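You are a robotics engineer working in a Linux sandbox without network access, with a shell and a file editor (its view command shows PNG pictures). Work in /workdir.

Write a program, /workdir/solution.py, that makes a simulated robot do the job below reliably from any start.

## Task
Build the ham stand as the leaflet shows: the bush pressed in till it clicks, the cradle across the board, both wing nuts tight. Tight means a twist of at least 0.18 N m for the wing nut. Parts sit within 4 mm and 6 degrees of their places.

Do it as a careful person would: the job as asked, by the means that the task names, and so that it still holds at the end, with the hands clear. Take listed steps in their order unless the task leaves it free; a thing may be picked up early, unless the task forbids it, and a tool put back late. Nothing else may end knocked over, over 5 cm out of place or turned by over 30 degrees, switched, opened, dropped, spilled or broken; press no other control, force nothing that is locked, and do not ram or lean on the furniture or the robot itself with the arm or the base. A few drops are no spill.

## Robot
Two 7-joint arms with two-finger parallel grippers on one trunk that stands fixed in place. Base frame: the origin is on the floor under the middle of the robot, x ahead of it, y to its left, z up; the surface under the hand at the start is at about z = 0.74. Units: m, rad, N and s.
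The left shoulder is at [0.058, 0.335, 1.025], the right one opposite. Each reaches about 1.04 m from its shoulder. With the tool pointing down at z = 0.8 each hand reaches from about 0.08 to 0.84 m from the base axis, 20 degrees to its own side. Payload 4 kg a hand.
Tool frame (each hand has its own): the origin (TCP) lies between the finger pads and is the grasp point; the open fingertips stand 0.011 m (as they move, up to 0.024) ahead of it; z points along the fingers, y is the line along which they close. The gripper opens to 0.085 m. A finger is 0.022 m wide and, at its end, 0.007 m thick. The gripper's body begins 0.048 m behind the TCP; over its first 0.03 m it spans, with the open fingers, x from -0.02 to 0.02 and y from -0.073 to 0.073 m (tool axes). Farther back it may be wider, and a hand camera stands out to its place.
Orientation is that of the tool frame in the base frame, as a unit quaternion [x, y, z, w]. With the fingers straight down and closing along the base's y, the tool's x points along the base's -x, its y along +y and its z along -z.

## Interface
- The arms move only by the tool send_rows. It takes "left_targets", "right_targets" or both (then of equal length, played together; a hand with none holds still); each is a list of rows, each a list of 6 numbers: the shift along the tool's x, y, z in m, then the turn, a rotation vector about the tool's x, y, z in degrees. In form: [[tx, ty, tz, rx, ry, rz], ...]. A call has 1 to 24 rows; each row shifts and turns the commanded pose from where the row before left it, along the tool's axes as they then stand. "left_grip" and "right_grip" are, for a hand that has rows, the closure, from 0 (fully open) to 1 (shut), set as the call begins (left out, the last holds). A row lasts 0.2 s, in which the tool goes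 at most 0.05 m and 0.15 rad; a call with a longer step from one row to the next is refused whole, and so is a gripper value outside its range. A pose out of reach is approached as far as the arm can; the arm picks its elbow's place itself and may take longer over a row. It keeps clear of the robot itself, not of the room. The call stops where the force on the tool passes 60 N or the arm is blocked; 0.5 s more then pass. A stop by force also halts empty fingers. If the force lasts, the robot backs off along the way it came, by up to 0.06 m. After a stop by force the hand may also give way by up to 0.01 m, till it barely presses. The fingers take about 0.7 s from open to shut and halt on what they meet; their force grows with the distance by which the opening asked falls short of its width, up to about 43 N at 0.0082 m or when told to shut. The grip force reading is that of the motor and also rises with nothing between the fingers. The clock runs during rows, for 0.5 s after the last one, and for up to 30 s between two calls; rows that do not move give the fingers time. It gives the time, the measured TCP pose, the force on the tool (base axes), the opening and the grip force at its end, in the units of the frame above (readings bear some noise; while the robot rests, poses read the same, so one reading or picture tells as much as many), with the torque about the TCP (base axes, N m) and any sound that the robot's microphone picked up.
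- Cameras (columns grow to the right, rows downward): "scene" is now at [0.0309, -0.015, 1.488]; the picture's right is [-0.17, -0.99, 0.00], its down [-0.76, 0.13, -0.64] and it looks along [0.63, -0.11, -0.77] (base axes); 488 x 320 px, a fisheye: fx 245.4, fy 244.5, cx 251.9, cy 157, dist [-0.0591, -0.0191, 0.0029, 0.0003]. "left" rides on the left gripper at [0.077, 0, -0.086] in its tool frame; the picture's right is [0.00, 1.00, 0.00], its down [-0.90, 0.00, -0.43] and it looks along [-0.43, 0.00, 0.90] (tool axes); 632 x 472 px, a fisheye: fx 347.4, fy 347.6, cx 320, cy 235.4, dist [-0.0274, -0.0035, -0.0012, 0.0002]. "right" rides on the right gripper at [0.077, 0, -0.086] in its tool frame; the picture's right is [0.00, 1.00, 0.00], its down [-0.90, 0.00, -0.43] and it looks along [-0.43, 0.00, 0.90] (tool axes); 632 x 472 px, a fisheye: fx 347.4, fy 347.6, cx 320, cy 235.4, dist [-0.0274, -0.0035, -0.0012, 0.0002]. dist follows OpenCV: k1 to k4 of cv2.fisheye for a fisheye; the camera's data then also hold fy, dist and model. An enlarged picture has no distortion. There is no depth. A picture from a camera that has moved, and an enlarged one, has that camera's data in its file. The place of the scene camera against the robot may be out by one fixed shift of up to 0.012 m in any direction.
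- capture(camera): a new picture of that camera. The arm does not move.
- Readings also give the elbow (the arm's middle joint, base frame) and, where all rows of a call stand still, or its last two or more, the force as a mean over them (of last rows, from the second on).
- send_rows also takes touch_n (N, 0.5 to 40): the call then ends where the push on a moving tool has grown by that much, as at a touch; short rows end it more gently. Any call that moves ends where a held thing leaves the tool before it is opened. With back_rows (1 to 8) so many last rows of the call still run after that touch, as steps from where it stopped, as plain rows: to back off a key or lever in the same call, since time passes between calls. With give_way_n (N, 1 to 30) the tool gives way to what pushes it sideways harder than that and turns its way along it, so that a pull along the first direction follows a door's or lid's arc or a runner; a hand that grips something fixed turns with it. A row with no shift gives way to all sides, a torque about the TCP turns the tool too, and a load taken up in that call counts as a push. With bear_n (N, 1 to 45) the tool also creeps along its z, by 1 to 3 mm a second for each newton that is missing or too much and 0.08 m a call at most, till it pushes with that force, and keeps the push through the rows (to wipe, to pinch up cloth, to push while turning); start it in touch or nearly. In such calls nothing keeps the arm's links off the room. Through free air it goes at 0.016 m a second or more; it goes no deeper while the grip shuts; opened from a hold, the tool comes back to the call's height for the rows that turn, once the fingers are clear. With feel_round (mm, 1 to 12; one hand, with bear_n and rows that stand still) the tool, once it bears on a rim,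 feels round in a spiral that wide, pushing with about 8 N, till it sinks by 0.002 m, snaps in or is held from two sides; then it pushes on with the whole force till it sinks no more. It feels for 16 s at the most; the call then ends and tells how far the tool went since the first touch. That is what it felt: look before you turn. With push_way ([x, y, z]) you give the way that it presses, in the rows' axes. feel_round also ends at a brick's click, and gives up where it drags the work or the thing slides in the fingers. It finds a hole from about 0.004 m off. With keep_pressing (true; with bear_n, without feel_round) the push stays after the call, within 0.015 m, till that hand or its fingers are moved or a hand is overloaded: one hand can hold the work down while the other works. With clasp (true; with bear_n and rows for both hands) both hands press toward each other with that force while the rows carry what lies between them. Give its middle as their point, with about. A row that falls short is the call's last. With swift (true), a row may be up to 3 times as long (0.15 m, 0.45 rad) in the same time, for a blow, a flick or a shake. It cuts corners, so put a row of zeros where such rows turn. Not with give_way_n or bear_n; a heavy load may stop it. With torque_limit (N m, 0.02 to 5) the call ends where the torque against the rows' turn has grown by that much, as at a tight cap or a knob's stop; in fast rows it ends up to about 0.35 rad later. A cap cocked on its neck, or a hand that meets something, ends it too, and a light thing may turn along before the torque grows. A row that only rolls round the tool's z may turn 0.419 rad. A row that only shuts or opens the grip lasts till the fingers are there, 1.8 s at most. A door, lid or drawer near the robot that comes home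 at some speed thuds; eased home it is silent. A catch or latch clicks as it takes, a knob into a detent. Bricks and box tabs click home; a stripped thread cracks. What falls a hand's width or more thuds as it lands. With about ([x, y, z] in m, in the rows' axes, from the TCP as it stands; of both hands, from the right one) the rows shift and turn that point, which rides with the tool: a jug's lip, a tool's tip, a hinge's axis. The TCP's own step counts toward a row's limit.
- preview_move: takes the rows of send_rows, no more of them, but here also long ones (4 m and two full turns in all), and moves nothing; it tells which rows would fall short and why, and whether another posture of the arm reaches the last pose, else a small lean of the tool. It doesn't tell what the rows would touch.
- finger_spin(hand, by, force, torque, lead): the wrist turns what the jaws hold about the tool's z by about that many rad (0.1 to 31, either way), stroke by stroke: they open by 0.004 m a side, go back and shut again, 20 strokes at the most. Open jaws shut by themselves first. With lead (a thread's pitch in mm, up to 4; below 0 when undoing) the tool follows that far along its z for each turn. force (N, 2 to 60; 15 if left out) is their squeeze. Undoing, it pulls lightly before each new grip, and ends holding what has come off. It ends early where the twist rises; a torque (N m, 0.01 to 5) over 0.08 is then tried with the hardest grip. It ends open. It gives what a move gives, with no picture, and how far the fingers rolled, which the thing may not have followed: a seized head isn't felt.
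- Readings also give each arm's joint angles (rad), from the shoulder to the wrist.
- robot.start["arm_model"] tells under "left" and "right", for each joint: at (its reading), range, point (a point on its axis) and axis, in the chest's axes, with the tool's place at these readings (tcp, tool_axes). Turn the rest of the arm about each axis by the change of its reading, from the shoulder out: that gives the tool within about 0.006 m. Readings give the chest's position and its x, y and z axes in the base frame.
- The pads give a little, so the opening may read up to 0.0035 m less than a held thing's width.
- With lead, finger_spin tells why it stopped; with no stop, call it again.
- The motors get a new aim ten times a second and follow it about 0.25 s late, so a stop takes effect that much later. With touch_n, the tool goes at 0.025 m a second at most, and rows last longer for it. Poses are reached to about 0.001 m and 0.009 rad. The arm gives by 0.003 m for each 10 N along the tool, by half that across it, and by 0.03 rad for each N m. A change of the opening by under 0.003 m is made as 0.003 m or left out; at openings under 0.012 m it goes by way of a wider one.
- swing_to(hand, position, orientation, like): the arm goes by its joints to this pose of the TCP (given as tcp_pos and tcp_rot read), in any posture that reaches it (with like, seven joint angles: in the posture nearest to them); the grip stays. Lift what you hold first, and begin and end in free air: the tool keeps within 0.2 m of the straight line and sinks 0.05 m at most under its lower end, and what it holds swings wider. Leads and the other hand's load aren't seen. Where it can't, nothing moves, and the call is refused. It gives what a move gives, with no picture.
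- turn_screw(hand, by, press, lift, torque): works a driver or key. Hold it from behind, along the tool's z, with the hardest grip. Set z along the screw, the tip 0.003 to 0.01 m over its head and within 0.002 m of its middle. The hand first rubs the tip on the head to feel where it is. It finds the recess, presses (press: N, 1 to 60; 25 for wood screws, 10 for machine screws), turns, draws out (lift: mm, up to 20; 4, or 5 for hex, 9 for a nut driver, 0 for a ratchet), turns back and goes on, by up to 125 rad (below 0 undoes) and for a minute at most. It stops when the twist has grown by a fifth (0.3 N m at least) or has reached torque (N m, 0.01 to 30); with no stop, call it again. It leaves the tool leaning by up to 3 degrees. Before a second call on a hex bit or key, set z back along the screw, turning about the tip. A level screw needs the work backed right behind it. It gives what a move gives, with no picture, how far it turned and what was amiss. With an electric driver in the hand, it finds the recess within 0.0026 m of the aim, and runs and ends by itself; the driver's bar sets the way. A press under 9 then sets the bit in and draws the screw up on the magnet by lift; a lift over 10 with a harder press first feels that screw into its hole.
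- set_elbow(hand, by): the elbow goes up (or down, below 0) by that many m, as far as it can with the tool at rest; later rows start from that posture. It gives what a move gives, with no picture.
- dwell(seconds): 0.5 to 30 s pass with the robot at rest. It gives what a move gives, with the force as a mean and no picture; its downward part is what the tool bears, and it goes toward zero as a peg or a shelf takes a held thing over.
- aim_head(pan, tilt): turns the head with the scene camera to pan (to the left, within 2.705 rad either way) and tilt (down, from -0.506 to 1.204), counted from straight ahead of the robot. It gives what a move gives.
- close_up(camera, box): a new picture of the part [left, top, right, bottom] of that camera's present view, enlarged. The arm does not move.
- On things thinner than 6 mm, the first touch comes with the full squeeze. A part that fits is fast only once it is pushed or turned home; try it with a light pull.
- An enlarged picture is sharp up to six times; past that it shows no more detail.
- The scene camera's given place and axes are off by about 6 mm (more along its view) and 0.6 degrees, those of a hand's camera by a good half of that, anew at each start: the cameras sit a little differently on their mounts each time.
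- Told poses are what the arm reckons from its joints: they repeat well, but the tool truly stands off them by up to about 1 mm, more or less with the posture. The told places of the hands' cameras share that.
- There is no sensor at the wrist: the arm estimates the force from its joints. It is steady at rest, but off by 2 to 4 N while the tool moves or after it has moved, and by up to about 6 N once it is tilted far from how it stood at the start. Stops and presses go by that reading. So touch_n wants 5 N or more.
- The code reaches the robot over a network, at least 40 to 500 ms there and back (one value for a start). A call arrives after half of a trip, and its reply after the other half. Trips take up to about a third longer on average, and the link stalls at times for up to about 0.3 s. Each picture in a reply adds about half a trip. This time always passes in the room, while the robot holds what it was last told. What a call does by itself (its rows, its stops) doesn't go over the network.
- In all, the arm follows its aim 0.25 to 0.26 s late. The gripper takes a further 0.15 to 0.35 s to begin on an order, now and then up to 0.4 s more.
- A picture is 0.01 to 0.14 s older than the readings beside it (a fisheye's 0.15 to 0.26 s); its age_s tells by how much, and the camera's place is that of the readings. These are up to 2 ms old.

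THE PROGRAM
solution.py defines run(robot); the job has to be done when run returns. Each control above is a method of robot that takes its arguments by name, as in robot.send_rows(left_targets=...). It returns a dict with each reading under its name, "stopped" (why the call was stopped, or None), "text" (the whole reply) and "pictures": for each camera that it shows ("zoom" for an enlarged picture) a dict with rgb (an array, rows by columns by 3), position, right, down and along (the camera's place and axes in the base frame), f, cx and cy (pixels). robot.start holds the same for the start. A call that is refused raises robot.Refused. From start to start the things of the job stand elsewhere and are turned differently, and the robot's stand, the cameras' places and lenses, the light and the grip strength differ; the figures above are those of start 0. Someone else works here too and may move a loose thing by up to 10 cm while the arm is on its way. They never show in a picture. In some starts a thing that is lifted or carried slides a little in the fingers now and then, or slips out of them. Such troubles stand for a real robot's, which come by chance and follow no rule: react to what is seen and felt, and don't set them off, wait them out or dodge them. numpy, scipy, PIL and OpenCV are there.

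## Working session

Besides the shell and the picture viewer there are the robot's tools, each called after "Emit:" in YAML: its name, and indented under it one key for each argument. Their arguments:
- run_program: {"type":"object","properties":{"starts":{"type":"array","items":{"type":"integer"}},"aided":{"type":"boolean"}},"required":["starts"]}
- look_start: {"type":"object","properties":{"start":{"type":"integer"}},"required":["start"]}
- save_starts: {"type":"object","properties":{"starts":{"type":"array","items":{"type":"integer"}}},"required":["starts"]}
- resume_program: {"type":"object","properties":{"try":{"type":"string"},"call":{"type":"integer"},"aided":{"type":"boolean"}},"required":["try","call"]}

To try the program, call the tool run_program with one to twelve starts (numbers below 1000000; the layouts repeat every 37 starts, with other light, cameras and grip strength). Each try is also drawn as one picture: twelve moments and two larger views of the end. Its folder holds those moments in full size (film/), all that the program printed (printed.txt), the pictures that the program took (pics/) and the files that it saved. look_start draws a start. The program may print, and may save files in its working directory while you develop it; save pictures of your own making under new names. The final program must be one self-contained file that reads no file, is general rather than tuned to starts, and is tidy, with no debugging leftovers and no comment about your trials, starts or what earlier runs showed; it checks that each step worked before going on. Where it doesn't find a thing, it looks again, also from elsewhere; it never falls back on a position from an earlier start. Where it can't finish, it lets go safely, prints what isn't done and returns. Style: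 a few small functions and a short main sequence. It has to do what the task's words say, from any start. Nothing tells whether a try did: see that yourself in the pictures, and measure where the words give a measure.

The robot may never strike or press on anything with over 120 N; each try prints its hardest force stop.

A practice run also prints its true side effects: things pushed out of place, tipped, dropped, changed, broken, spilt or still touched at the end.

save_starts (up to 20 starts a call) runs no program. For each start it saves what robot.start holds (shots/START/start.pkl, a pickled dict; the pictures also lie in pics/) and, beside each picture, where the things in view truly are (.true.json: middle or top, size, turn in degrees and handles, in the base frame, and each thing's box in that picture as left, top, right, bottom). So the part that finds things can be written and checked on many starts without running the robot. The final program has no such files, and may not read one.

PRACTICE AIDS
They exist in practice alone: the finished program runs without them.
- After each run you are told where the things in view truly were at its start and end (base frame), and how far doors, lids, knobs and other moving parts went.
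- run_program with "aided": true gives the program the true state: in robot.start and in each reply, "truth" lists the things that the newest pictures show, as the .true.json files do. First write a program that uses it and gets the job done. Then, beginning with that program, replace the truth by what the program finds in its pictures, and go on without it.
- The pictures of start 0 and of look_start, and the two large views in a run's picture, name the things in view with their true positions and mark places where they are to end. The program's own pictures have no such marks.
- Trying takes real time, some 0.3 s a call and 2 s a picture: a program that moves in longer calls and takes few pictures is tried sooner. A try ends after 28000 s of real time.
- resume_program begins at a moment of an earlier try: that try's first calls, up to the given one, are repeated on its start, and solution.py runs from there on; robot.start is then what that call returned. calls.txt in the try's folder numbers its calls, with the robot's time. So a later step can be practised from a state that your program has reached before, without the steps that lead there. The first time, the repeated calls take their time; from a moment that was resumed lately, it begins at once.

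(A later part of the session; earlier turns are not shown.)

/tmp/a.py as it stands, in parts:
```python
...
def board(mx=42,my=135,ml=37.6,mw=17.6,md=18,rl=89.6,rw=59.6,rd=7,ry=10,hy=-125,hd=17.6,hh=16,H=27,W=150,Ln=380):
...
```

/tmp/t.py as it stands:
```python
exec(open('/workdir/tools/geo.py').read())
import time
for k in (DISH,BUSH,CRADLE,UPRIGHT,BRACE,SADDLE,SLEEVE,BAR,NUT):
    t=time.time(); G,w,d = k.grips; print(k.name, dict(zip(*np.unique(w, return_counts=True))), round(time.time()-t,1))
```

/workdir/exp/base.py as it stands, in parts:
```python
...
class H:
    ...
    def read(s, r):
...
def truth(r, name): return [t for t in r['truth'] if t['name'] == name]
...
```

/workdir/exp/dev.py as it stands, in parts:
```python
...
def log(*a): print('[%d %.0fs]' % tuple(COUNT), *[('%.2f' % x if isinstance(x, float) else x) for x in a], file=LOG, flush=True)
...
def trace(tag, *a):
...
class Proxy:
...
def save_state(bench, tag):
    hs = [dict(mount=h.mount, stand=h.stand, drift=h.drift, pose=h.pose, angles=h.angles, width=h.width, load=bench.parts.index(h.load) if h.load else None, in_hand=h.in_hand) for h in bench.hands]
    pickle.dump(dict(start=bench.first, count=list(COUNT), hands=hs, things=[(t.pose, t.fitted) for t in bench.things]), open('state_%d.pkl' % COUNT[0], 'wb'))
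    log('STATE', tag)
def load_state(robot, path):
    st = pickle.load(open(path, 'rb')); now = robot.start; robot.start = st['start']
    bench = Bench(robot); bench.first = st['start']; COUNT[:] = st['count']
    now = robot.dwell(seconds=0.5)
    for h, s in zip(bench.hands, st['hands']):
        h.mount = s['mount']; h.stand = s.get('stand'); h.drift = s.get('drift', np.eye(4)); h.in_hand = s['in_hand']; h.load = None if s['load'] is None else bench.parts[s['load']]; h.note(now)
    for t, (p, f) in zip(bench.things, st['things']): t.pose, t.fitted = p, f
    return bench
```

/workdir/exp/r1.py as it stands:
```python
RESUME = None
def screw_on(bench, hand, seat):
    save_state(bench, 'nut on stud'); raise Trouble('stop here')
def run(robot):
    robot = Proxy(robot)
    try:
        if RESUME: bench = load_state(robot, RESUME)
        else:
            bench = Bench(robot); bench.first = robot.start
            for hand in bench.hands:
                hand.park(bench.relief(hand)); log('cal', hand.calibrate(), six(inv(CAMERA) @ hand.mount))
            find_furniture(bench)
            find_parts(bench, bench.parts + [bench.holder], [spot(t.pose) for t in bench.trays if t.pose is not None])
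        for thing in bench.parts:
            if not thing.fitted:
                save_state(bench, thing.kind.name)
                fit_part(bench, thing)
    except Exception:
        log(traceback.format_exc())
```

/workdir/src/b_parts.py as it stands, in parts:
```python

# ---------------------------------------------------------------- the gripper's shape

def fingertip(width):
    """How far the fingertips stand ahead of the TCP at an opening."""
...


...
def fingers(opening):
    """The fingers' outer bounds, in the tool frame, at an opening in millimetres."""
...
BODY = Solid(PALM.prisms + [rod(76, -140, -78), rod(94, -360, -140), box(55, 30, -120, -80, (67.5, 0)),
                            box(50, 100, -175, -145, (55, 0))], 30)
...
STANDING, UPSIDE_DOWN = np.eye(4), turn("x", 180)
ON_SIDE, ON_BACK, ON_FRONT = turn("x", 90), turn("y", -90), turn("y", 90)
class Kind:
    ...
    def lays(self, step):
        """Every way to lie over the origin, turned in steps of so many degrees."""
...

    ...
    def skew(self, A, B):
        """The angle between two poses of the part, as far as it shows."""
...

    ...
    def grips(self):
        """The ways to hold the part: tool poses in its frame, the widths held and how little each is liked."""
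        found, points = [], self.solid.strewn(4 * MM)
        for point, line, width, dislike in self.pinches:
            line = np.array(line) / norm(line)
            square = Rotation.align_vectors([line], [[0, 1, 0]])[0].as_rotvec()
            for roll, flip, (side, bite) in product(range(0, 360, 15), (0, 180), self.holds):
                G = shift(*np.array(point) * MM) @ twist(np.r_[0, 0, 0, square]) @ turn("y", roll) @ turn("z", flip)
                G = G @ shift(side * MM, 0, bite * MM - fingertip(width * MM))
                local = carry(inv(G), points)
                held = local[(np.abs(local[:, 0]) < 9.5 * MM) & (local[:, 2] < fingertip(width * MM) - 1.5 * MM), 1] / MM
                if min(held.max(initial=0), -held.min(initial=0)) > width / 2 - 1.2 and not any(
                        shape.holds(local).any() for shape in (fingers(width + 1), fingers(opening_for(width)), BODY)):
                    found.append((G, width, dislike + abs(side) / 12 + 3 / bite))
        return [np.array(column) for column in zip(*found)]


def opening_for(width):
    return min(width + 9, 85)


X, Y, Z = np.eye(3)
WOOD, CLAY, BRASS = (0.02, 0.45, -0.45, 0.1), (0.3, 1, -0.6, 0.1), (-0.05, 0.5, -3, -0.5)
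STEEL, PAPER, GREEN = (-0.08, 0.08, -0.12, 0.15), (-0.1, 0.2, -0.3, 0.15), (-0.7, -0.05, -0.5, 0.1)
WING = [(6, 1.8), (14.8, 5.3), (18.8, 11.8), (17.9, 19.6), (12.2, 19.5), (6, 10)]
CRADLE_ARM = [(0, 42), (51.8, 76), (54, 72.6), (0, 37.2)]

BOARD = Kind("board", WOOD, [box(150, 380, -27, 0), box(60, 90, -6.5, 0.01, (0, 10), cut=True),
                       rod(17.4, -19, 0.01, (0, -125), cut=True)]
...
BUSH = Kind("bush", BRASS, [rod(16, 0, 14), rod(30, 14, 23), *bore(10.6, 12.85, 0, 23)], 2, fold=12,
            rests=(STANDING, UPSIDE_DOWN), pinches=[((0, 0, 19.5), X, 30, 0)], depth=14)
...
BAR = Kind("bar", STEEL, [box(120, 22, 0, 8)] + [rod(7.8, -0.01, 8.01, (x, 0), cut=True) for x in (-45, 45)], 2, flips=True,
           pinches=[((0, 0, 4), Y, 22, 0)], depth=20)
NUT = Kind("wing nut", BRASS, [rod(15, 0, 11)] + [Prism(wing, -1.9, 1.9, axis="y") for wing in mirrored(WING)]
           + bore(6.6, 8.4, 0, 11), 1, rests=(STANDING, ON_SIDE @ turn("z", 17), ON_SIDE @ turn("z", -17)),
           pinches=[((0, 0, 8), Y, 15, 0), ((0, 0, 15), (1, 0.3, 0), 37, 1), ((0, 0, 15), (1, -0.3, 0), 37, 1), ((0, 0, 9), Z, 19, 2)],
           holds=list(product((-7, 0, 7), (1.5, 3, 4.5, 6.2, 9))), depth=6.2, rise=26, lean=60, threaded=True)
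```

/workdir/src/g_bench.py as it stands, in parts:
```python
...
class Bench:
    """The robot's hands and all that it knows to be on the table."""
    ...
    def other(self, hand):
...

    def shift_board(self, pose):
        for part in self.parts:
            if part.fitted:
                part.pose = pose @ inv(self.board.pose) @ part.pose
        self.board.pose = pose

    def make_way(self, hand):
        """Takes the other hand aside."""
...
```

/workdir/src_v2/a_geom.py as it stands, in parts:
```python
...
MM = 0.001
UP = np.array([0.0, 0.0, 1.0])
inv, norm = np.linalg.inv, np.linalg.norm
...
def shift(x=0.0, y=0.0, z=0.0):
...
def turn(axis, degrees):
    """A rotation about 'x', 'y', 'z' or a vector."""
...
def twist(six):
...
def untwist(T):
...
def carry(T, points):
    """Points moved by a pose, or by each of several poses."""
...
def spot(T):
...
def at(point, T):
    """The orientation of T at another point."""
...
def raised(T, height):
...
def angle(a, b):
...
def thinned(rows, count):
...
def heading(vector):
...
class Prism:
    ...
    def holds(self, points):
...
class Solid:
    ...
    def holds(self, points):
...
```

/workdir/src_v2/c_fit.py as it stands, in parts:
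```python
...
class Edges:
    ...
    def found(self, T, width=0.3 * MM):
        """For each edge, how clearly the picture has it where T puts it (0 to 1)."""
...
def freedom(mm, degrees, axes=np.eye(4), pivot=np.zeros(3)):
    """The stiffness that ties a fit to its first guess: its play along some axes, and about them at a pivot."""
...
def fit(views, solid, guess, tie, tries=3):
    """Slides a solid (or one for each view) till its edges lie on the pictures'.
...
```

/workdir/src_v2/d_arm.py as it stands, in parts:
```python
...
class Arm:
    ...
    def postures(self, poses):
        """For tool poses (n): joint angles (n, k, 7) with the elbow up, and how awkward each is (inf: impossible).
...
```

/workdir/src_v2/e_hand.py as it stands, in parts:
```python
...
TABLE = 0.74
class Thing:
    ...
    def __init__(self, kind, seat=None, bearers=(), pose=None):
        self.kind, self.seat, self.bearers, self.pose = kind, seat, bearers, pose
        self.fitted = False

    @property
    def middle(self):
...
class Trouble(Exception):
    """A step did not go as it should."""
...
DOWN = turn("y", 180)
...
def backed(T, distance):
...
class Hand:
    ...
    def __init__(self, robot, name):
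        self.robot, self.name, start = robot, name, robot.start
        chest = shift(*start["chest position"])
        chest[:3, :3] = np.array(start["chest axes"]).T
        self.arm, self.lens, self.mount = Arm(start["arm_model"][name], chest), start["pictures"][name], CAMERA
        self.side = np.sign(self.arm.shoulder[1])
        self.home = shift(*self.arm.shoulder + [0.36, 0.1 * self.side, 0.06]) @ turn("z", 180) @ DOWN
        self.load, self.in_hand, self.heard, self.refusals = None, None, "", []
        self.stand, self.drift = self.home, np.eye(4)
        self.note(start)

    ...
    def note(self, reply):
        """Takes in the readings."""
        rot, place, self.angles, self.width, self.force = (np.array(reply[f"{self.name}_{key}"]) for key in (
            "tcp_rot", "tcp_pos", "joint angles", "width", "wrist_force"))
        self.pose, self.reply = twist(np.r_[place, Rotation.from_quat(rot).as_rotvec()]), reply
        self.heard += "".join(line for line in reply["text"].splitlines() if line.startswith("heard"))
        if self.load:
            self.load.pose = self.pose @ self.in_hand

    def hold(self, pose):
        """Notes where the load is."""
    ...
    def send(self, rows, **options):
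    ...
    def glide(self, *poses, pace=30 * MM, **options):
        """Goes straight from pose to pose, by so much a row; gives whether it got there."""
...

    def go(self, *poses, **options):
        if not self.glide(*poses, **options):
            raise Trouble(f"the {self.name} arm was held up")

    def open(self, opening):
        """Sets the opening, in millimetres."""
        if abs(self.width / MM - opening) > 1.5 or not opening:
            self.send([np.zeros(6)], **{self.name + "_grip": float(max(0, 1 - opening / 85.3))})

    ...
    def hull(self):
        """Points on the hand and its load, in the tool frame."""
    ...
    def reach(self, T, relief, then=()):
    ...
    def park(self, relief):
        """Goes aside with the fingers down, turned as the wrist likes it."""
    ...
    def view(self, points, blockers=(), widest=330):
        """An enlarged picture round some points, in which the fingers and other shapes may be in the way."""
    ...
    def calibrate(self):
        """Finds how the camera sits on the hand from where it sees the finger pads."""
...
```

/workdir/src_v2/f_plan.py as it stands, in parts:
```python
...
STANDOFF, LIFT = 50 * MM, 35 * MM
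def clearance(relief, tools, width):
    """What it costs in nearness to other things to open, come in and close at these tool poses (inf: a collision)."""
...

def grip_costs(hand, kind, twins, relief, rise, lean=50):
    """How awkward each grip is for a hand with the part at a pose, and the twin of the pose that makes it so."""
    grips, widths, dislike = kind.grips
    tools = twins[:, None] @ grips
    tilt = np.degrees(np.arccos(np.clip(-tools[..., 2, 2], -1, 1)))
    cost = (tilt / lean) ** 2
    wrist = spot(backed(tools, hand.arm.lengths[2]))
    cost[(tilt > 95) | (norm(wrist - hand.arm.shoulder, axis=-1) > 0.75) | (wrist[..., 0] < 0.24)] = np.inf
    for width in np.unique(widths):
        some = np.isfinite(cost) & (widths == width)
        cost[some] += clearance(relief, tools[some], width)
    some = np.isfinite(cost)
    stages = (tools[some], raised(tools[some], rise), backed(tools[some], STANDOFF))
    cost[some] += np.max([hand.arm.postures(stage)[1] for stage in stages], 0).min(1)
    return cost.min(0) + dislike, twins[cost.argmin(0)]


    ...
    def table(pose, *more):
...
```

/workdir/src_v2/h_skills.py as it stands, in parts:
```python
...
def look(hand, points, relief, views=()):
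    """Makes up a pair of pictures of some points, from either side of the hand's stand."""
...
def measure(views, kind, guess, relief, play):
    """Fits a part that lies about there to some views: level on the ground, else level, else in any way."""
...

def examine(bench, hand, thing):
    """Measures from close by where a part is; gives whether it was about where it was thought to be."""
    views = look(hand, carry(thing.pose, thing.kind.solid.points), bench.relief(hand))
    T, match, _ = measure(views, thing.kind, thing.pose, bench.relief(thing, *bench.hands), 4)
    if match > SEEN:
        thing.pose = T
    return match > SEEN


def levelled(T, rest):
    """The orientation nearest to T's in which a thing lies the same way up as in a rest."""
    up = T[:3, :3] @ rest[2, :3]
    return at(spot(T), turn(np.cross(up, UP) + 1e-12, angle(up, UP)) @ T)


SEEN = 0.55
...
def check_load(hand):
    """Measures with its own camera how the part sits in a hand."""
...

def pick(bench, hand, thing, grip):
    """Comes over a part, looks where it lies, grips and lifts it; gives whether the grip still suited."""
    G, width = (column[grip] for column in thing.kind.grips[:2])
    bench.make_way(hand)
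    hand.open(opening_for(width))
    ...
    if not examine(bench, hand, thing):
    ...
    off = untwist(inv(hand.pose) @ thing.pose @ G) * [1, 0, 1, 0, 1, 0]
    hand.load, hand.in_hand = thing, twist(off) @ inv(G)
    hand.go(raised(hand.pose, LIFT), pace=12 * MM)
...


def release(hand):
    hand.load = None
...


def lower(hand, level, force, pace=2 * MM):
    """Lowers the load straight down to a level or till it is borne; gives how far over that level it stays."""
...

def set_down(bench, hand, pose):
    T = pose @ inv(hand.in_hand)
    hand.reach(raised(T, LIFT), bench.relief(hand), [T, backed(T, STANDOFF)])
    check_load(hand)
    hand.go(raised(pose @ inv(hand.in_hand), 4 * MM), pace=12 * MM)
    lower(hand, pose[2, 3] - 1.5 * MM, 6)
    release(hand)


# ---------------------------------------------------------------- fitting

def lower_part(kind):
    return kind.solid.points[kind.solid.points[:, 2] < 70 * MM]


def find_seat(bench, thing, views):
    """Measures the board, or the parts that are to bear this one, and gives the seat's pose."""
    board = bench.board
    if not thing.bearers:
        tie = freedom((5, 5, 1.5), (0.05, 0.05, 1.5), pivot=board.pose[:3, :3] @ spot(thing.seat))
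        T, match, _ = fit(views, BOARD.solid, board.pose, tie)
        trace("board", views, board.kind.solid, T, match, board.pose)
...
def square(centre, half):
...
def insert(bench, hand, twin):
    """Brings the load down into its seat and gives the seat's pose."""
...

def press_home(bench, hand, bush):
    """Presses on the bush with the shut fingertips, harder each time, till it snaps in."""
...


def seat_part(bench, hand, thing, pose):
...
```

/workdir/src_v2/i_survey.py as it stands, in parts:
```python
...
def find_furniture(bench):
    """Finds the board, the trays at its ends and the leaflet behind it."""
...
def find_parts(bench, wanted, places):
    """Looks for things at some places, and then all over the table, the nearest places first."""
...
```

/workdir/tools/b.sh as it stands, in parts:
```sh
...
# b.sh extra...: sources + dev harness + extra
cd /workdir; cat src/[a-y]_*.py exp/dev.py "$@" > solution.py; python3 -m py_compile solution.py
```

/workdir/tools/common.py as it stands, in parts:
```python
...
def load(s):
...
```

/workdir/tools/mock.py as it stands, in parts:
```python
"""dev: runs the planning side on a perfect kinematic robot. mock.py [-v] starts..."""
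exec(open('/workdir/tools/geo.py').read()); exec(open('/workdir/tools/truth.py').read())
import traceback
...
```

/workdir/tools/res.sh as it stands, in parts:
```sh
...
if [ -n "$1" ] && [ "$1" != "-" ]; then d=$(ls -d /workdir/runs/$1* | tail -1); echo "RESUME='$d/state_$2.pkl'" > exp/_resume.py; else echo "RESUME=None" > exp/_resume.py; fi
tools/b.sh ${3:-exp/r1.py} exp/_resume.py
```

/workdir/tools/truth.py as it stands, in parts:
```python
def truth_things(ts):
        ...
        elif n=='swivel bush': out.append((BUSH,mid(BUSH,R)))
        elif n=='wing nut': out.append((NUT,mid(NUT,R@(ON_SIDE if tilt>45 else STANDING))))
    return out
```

```bash
cd /workdir; cat > tools/sub.py <<'EOF'
def sub(path, a, b, n=1):
    path = '/workdir/' + path if not path.startswith('/') else path
    s = open(path).read(); assert s.count(a) >= 1, (path, a[:80]); open(path, 'w').write(s.replace(a, b) if n == 0 else s.replace(a, b, n))
def between(path, a, b, new):
    """replaces from the start of a up to (not including) b; b None: to the end"""
    path = '/workdir/' + path if not path.startswith('/') else path
    s = open(path).read(); i = s.index(a); j = s.index(b, i + 1) if b else len(s); open(path, 'w').write(s[:i] + new + s[j:])
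EOF
python3 - <<'EOF'
import sys; sys.path.insert(0, 'tools')
from sub import *
between('src/b_parts.py', '                local = carry(inv(G), points)', '                    found.append', '''                if pinchable(carry(inv(G), points), width):
''')
sub('src/b_parts.py', '''def opening_for(width):
    return min(width + 9, 85)
''', '''def opening_for(width):
    return min(width + 9, 85)


def pinchable(points, width):
    """Whether both pads meet some points, given in the tool frame, at a width at which nothing else does."""
    aside, behind = 11 - np.abs(points[:, 0]) / MM, (fingertip(width * MM) - points[:, 2]) / MM
    held = points[(aside > 0) & (behind > 1.5) & (aside + behind > 4), 1] / MM
    return min(held.max(initial=0), -held.min(initial=0)) > width / 2 - 1.2 and not any(
        shape.holds(points).any() for shape in (fingers(width + 1), fingers(opening_for(width)), BODY))
''')
sub('tools/truth.py', 'R@(ON_SIDE if tilt>45 else STANDING))))\n    return', 'R@(ON_SIDE@turn("z",17) if tilt>45 else STANDING))))\n    return')

# ---- things and hands
sub('src/e_hand.py', '''        self.fitted = False

''', '''        self.seated, self.fast, self.shunned = False, kind not in (BUSH, NUT), []

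''')
sub('src/e_hand.py', '''    def go(self, *poses, **options):
        if not self.glide(*poses, **options):
            raise Trouble(f"the {self.name} arm was held up")
''', '''    def go(self, *poses, **options):
        if not self.glide(*poses, **options):
            raise Trouble(f"the {self.name} arm was held up")

    def roll(self, degrees, pace, **options):
        count = int(abs(degrees) / pace) + 1
        self.send([np.radians([0, 0, 0, 0, 0, degrees / count])] * count, **options)
''')
sub('src/e_hand.py', '''        if self.load:
            self.load.pose = self.pose @ self.in_hand

    def hold''', '''        if self.load and (self.width < 0.6 * MM or "left the tool" in str(reply.get("stopped"))):
            self.load = None
            raise Trouble(f"the {self.name} hand lost its hold")
        if self.load:
            self.load.pose = self.pose @ self.in_hand

    def hold''')
sub('src/g_bench.py', 'if part.fitted:', 'if part.seated:')

# ---- planning
between('src/f_plan.py', 'def grip_costs', None, '''def tool_costs(hand, tools, widths, relief, rise=LIFT, lean=50):
    """How awkward it is for a hand to take or leave something at each of some tool poses (inf: impossible)."""
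    tilt = np.degrees(np.arccos(np.clip(-tools[..., 2, 2], -1, 1)))
    cost = (tilt / lean) ** 2
    wrist = spot(backed(tools, hand.arm.lengths[2]))
    cost[(tilt > 95) | (norm(wrist - hand.arm.shoulder, axis=-1) > 0.75) | (wrist[..., 0] < 0.24)] = np.inf
    for width in np.unique(widths):
        some = np.isfinite(cost) & (widths == width)
        cost[some] += clearance(relief, tools[some], width)
    some = np.isfinite(cost)
    stages = (tools[some], raised(tools[some], rise), backed(tools[some], STANDOFF))
    cost[some] += np.max([hand.arm.postures(stage)[1] for stage in stages], 0).min(1)
    return cost


def grip_costs(hands, kind, poses, *more):
    """For each hand and grip, how awkward it is with the part at the best of some poses, and that pose."""
    grips, widths, dislike = kind.grips
    costs = np.array([tool_costs(hand, poses[:, None] @ grips, widths, *more) for hand in hands])
    return costs.min(1) + dislike, poses[costs.argmin(1)]


Move = namedtuple("Move", "hand thing grip source goal seats")


def plan(bench, thing, seats=True):
    """The next move of a part on the cheapest way to its seat, directly or by stops on the table; or else to any stop."""
    kind, hands, relief = thing.kind, bench.hands, bench.relief(thing, *bench.hands)
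    taking, sources = grip_costs(hands, kind, thing.pose @ kind.twins, relief)
    for hand, tool in thing.shunned:
        tools = sources[hands.index(hand)] @ kind.grips[0]
        taking[hands.index(hand)] += 4 * np.exp(-norm(tools[:, :3, 1:3] - tool[:3, 1:3], axis=(1, 2)) / 0.4)
    ends = [grip_costs(hands, kind, bench.board.pose @ thing.seat @ kind.seatings, relief, kind.rise, kind.lean)]
    if not seats or (taking + ends[0][0]).min() > 9:
        ends += [grip_costs(hands, kind, stop @ kind.twins, relief) for stop in stops_for(kind, bench.board, relief)]
    putting = np.array([costs for costs, _ in ends])
    left = np.r_[0, np.full(len(ends) - 1, np.inf)]
    for _ in range(3):
        onward = (putting + left[:, None, None]).min(0)
        left[1:] = (putting[1:] + onward).min((1, 2)) + 5
    total = taking + putting + (left if seats else np.r_[np.inf, np.zeros(len(ends) - 1)])[:, None, None]
    end, h, grip = np.unravel_index(total.argmin(), total.shape)
    trace("plan", kind.name, hands[h].name, kind.grips[1][grip], grip, end == 0, total.min(), angle((sources[h, grip] @ kind.grips[0][grip])[:3, 2], -UP), angle((ends[end][1][h, grip] @ kind.grips[0][grip])[:3, 2], -UP))
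    return Move(hands[h], thing, grip, sources[h, grip], ends[end][1][h, grip], end == 0) if np.isfinite(total.min()) else None


def next_move(bench, thing):
    """The next move of a part or, where no hand gets at it, one that takes a loose neighbour out of the way."""
    points = thinned(carry(thing.pose, thing.kind.solid.points), 60)[:, None, :2]
    gaps = {part: norm(points - carry(part.pose, part.kind.solid.points)[:, :2], axis=2).min()
            for part in bench.parts if part.pose is not None and not part.seated and part is not thing}
    for part in [thing] + sorted((part for part in gaps if gaps[part] < 50 * MM), key=gaps.get):
        move = plan(bench, part, seats=part is thing)
        if move:
            return move
    raise Trouble(f"no hand can bring the {thing.kind.name} to its place")


def stops_for(kind, board, relief):
    """Free places in front of the board to put a part down in, in every way that it can lie."""
    sides = np.clip([0.03, -0.04, 0.1], board.pose[1, 3] - 0.13, board.pose[1, 3] + 0.13)
    stops = [shift(board.pose[0, 3] - 0.15, y, TABLE) @ lay for y in sides for lay in kind.lays(30)]
    room = relief.room(np.array(stops), kind.solid.points[::4], 15)
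    return [stop for stop, free in zip(stops, room > -0.5 * MM) if free]
''')

# ---- skills
between('src/h_skills.py', 'def pick(bench', 'def release', '''def pick(bench, move):
    """Comes over a part, looks where it lies, grips and lifts it."""
    hand, thing = move.hand, move.thing
    G, width = (column[move.grip] for column in thing.kind.grips[:2])
    thing.pose, T, relief = move.source, move.source @ G, bench.relief(hand, thing)
    thing.shunned.append((hand, T))
    bench.make_way(hand)
    hand.open(opening_for(width))
    hand.reach(backed(T, STANDOFF), bench.relief(hand), [T, raised(T, LIFT)])
    examine(bench, hand, thing)
    tools = np.array([raised(thing.pose @ G, lift * MM) for lift in (0, 0.5, 1, 1.5)])
    tools = tools[np.isfinite(clearance(relief, tools, width))]
    if not len(tools):
        raise Trouble(f"the fingers have no room round the {thing.kind.name}")
    hand.reach(backed(tools[0], 25 * MM), bench.relief(hand), tools[:1])
    hand.go(tools[0], pace=5 * MM, touch_n=9)
    hand.open(0)
    if not max(width - 5, 0.6) < hand.width / MM < width + 2:
        release(hand)
        raise Trouble(f"the fingers missed the {thing.kind.name}")
    off = untwist(inv(hand.pose) @ thing.pose @ G) * [1, 0, 1, 0, 1, 0]
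    hand.load, hand.in_hand = thing, twist(off) @ inv(G)
    hand.go(raised(hand.pose, LIFT), pace=12 * MM)


''')
between('src/h_skills.py', 'def examine', 'def levelled', '''def examine(bench, hand, thing):
    """Measures from close by where a part is."""
    views = look(hand, carry(thing.pose, thing.kind.solid.points), bench.relief(hand))
    T, match, _ = measure(views, thing.kind, thing.pose, bench.relief(thing, *bench.hands), 4)
    if match < SEEN:
        raise Trouble(f"the {thing.kind.name} is not where it was")
    thing.pose = T


''')
between('src/h_skills.py', 'def set_down', '# ------', '''def set_down(bench, hand, pose):
    T = pose @ inv(hand.in_hand)
    hand.reach(raised(T, LIFT), bench.relief(hand), [T, backed(T, STANDOFF)])
    check_load(hand)
    hand.go(raised(pose @ inv(hand.in_hand), 4 * MM), pace=12 * MM)
    lower(hand, pose[2, 3] - 1.5 * MM, 6)
    release(hand)


def put_aside(bench, hand):
    """Puts a load on the table, feeling for the touch, however it may sit in the fingers."""
    kind, relief = hand.load.kind, bench.relief(*bench.hands)
    stops = [stop @ twin for stop in stops_for(kind, bench.board, relief) for twin in kind.twins]
    poses = np.array(stops + [hand.origin])
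    pose = poses[tool_costs(hand, poses @ inv(hand.in_hand), round(hand.width / MM), relief).argmin()]
    hand.reach(raised(pose @ inv(hand.in_hand), LIFT), bench.relief(hand))
    lower(hand, pose[2, 3] - 10 * MM, 6, 4 * MM)
    release(hand)


''')
sub('src/h_skills.py', "hand.load, hand.in_hand = thing, twist(off) @ inv(G)", "hand.load, hand.in_hand, hand.origin = thing, twist(off) @ inv(G), thing.pose")
sub('src/e_hand.py', 'self.load, self.in_hand, self.heard, self.refusals = None, None, "", []', 'self.load, self.in_hand, self.origin, self.heard, self.refusals = None, None, None, "", []')
between('src/h_skills.py', 'def press_home', None, '''def seat_part(bench, hand, pose):
    """Carries the load to its seat, lets it go there and has the other hand look whether it sits."""
    thing, eye, T = hand.load, bench.other(hand), pose @ inv(hand.in_hand)
    hand.reach(raised(T, thing.kind.rise), bench.relief(hand), [T, backed(T, STANDOFF)])
    hand.heard = ""
    seat = insert(bench, hand, inv(bench.board.pose @ thing.seat) @ pose)
    release(hand)
    views = look(eye, carry(seat, thing.kind.solid.points), bench.relief(eye))
    T, match, _ = fit(views, thing.kind.solid, thing.pose, freedom((1.5, 1.5, 4), 1.5))
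    trace("seated", views, thing.kind.solid, T, match, seat)
    if match > SEEN:
        thing.pose = T
    if match < SEEN or not sits(thing.kind, T, seat):
        raise Trouble(f"the {thing.kind.name} is not in its seat")
    thing.seated, thing.fast = True, thing.fast or thing.kind is BUSH and "snap" in hand.heard


def sits(kind, T, seat):
    """Whether a part is in a seat; the bush may still stand proud of it."""
    off = carry(T, kind.solid.middle) - carry(seat, kind.solid.middle)
    return norm(off[:2]) < 4 * MM and abs(off[2]) < (8 if kind is BUSH else 3) * MM and kind.skew(T, seat) < 5


# ---------------------------------------------------------------- making fast

def press_home(bench, bush):
    """Presses on the bush with the shut fingertips, harder each time, till it snaps in."""
    top = carry(bush.pose, [0, 0, BUSH.solid.high[2]])
    hand, T = upright_over(bench, top, 0)
    bench.make_way(hand)
    hand.open(0)
    hand.reach(raised(T, 10 * MM), bench.relief(hand), [T])
    hand.heard = ""
    hand.glide(raised(T, -5 * MM), pace=2 * MM, touch_n=6)
    for force in (15, 25, 35, 45):
        if "snap" not in hand.heard:
            hand.send(np.zeros((10, 6)), bear_n=force, push_way=(-UP @ T[:3, :3]).tolist())
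            trace("press", force, (spot(hand.pose) - spot(T)) / MM, hand.force, hand.reply["stopped"])
    hand.glide(raised(hand.pose, STANDOFF))
    if "snap" not in hand.heard:
        raise Trouble("the bush does not click")
    bush.pose, bush.fast = at([*spot(bush.pose)[:2], (bench.board.pose @ bush.seat)[2, 3]], bush.pose), True


def upright_over(bench, point, opening):
    """The hand and tool pose that bring the fingertips to a point most nearly from above, the wrist's roll midway."""
    choices = []
    for hand, tilt in product(bench.hands, range(0, 26, 3)):
        T = shift(*point) @ turn(np.cross(point - hand.arm.shoulder, UP), tilt) @ DOWN @ shift(z=-fingertip(opening * MM))
        poses = np.array([T @ turn("z", roll) for roll in range(0, 360, 10)])
        angles, cost = hand.arm.postures(poses)
        cost = (np.maximum(cost, hand.arm.postures(backed(poses, LIFT))[1]) + 3 * np.abs(angles[..., 6])).min(1)
        choices.append((cost.min() + (tilt / 10) ** 2, hand, poses[cost.argmin()]))
    return min(choices, key=lambda choice: choice[0])[1:]


FORK, FORK_DEPTH, FORK_PLAY, STROKE, TWIST = 21, 8 * MM, 33, 122, 0.3


def rolled(A, B):
    """How far B is turned against A round A's z."""
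    return heading((inv(A) @ B)[:3, 0])


def follow_nut(nut, views, mm, degrees):
    T, match, _ = fit(views, NUT.solid, nut.pose, freedom(mm, (0.3, 0.3, degrees)))
    trace("nut", views, NUT.solid, T, match, nut.pose)
    if match < SEEN:
        raise Trouble("the wing nut is not to be seen on its stud")
    nut.pose = T


def stroke(hand, nut, midway):
    """Sets the jaws over a nut's wings like a fork and turns it on; gives whether its twist stopped them."""
    T = at(carry(nut.pose, FORK_DEPTH * UP) - fingertip(FORK * MM) * midway[:3, 2], midway)
    start = (rolled(T, nut.pose) + STROKE) % 180 - STROKE
    hand.roll(start - rolled(T, hand.pose), 20)
    hand.go(backed(T, 18 * MM) @ turn("z", start), T @ turn("z", start), pace=9 * MM, touch_n=9)
    hand.roll(STROKE - start, 10.5, torque_limit=TWIST)
    stopped, end = hand.reply["stopped"], rolled(T, hand.pose)
    trace("stroke", start, end, stopped, hand.reply[hand.name + "_moment"] @ hand.pose[:3, 2], hand.width / MM, hand.force)
    for _ in range(2 if stopped else 0):
        hand.roll(end - 25 - rolled(T, hand.pose), 10)
    hand.stand = backed(at(spot(T), hand.pose), LIFT)
    hand.go(hand.stand)
    nut.pose = at(spot(nut.pose), turn("z", -max(end - start - FORK_PLAY - 10 * bool(stopped), 0)) @ nut.pose)
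    return "torque" in str(stopped)


def screw_down(bench, nut):
    """Turns a nut till its twist stops two strokes running, and looks whether it is down on the bar."""
    hand, midway = upright_over(bench, carry(nut.pose, FORK_DEPTH * UP), FORK)
    bench.make_way(hand)
    hand.open(FORK)
    hand.reach(backed(midway, LIFT), bench.relief(hand), [midway @ turn("z", roll) for roll in np.linspace(-STROKE, STROKE, 11)])
    points, stops = square(carry(nut.pose, FORK_DEPTH * UP), 22 * MM), 0
    follow_nut(nut, look(hand, points, bench.relief(hand)), (4, 4, 2), 25)
    hand.go(hand.stand)
    for _ in range(18):
        stops = stops + 1 if stroke(hand, nut, midway) else 0
        if stops == 2:
            break
        follow_nut(nut, [hand.view(points, bench.relief(hand).blockers)], (1.5, 1.5, 1), 12)
    views, bar = look(hand, points, bench.relief(hand)), next(part for part in bench.parts if part.kind is BAR)
    follow_nut(nut, views, 1.5, 12)
    T, match, _ = fit(views, BAR.solid, bar.pose, freedom(2, 0.5))
    gap = nut.pose[2, 3] - carry(T, BAR.solid.middle)[2] - 4 * MM
    trace("bar", views, BAR.solid, T, match, bar.pose, gap / MM)
    if stops < 2 or gap > 2 * MM:
        raise Trouble("the wing nut is not tight")
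    nut.fast = True
''')
open('src/j_main.py', 'w').write('''

# ---------------------------------------------------------------- the job

def take_stock(bench):
    """Tunes the hands' cameras and finds everything on the table."""
    for hand in bench.hands:
        hand.park(bench.relief(hand))
        hand.calibrate()
    find_furniture(bench)
    find_parts(bench, bench.parts + [bench.holder], [spot(tray.pose) for tray in bench.trays if tray.pose is not None])


def advance(bench, part):
    """Does the next thing that a part needs."""
    if part.pose is None:
        raise Trouble(f"the {part.kind.name} is not to be seen")
    if part.seated:
        return (press_home if part.kind is BUSH else screw_down)(bench, part)
    move = next_move(bench, part)
    pick(bench, move)
    (seat_part if move.seats else set_down)(bench, move.hand, move.goal)
    move.thing.shunned.pop()


def let_go(bench):
    """Empties the hands and takes them up from the things."""
    for hand in bench.hands:
        if hand.load:
            put_aside(bench, hand)
        if bench.relief(hand).room(hand.pose[None], hand.hull(), 10)[0] < 10 * MM:
            hand.glide(backed(hand.pose, STANDOFF), pace=15 * MM)


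def recover(bench, part):
    """Gets over a mishap with a part: frees the hands and looks anew where it is."""
    let_go(bench)
    if not part.seated:
        places, part.pose = [spot(bench.board.pose) if part.pose is None else part.middle], None
        find_parts(bench, [part], places)


def build(bench):
    """Fits the parts in their order, with some tries to spare for each."""
    for part in bench.parts:
        for _ in range(12):
            try:
                try:
                    advance(bench, part)
                except Trouble as trouble:
                    print(f"Trying again: {trouble}.")
                    trace("TROUBLE", trouble)
                    recover(bench, part)
            except Trouble as trouble:
                trace("TROUBLE2", trouble)
            if part.seated and part.fast:
                break
        else:
            return
''')
open('exp/r1.py', 'w').write('''RESUME = None
_advance = advance
def advance(bench, part):
    save_state(bench, part.kind.name); return _advance(bench, part)
def run(robot):
    robot = Proxy(robot)
    try:
        if RESUME: bench = load_state(robot, RESUME)
        else:
            bench = Bench(robot); bench.first = robot.start; take_stock(bench)
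        bench.parts, every = [p for p in bench.parts if not (p.seated and p.fast)], bench.parts
        todo, bench.parts = bench.parts, every
        build(bench)
        for hand in bench.hands: hand.park(bench.relief(hand))
        log('DONE', [p.kind.name for p in bench.parts if not (p.seated and p.fast)])
    except Exception:
        log(traceback.format_exc())
''')
sub('src/j_main.py', '''        for _ in range(12):
            try:''', '''        for _ in range(0 if part.seated and part.fast else 12):
            try:''')
sub('src/j_main.py', '''        else:
            return
''', '''        if not (part.seated and part.fast):
            return
''')
sub('exp/dev.py', 'things=[(t.pose, t.fitted) for t in bench.things]', 'things=[(t.pose, t.seated, t.fast) for t in bench.things]')
sub('exp/dev.py', "for t, (p, f) in zip(bench.things, st['things']): t.pose, t.fitted = p, f", "for t, (p, f, *g) in zip(bench.things, st['things']): t.pose, t.seated, t.fast = p, f, g[0] if g else t.fast or f")
EOF
python3 /tmp/t.py | tail -3; tools/res.sh 023 642
```

```text
sleeve {np.int64(15): np.int64(1152), np.int64(30): np.int64(576)} 1.3
bar {np.int64(22): np.int64(352)} 0.3
wing nut {np.int64(15): np.int64(720), np.int64(19): np.int64(96), np.int64(37): np.int64(1072)} 1.3
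```

Emit:
resume_program:
  try: "023_start3"
  call: 642
  aided: true

```text
start 3: the program ran to its end; ended at 2018 s after 516 calls; force stops 0; side effects: none; picture: runs/027_start3/film.png
truly, at the start (base frame, m): ham stand board middle [0.675, 0.02, 0.753], turned -90.0 degrees; upright middle [0.626, 0.418, 0.752], turned -93.0 degrees; spacer sleeve middle [0.554, 0.273, 0.759], turned -93.0 degrees; upright middle [0.622, 0.332, 0.752], turned -93.0 degrees; spacer sleeve middle [0.684, 0.267, 0.759], turned -93.0 degrees; brace panel middle [0.603, -0.275, 0.758], turned 116.0 degrees; hoof saddle middle [0.723, -0.259, 0.757], turned -90.0 degrees; clamp bar middle [0.723, -0.327, 0.756], turned -90.0 degrees; hip cradle middle [0.723, -0.393, 0.783], turned -90.0 degrees; drip dish middle [0.603, -0.383, 0.754], turned 0.0 degrees; wing nut middle [0.52, -0.256, 0.754], turned -90.0 degrees; wing nut middle [0.522, -0.309, 0.751], turned 12.0 degrees; swivel bush middle [0.497, -0.363, 0.755], turned 63.0 degrees; green spares tray middle [0.638, -0.325, 0.751], turned -90.0 degrees; green parts tray middle [0.628, 0.354, 0.746], turned -93.0 degrees; ham stand leaflet middle [0.96, 0.025, 0.873], turned -96.0 degrees
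truly, at the end (base frame, m): ham stand board middle [0.675, 0.02, 0.753], turned -90.0 degrees; upright middle [0.717, 0.155, 0.867], turned -91.0 degrees; spacer sleeve middle [0.72, 0.155, 0.948], turned 25.0 degrees; upright middle [0.634, 0.155, 0.867], turned 89.0 degrees; spacer sleeve middle [0.631, 0.154, 0.948], turned -113.0 degrees; brace panel middle [0.675, 0.155, 0.876], turned -90.0 degrees; hoof saddle middle [0.675, 0.155, 0.92], turned -89.0 degrees; clamp bar middle [0.675, 0.155, 0.967], turned -89.0 degrees; hip cradle middle [0.675, -0.106, 0.797], turned -90.0 degrees; drip dish middle [0.676, 0.031, 0.771], turned -90.0 degrees; wing nut middle [0.631, 0.155, 0.981], turned 145.0 degrees; wing nut middle [0.72, 0.155, 0.981], turned 143.0 degrees; swivel bush middle [0.675, -0.105, 0.765], turned -151.0 degrees; green parts tray middle [0.628, 0.354, 0.746], turned -93.0 degrees; green spares tray middle [0.638, -0.325, 0.751], turned -90.0 degrees
Trying again: the fingers missed the wing nut.
Trying again: the fingers have no room round the wing nut.
Trying again: the fingers missed the wing nut.
Trying again: the fingers have no room round the wing nut.
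Trying again: the right arm finds no free way.
Trying again: the fingers missed the wing nut.
Trying again: the left arm finds no free way.
Trying again: the left arm finds no free way.
Trying again: the fingers have no room round the wing nut.
```

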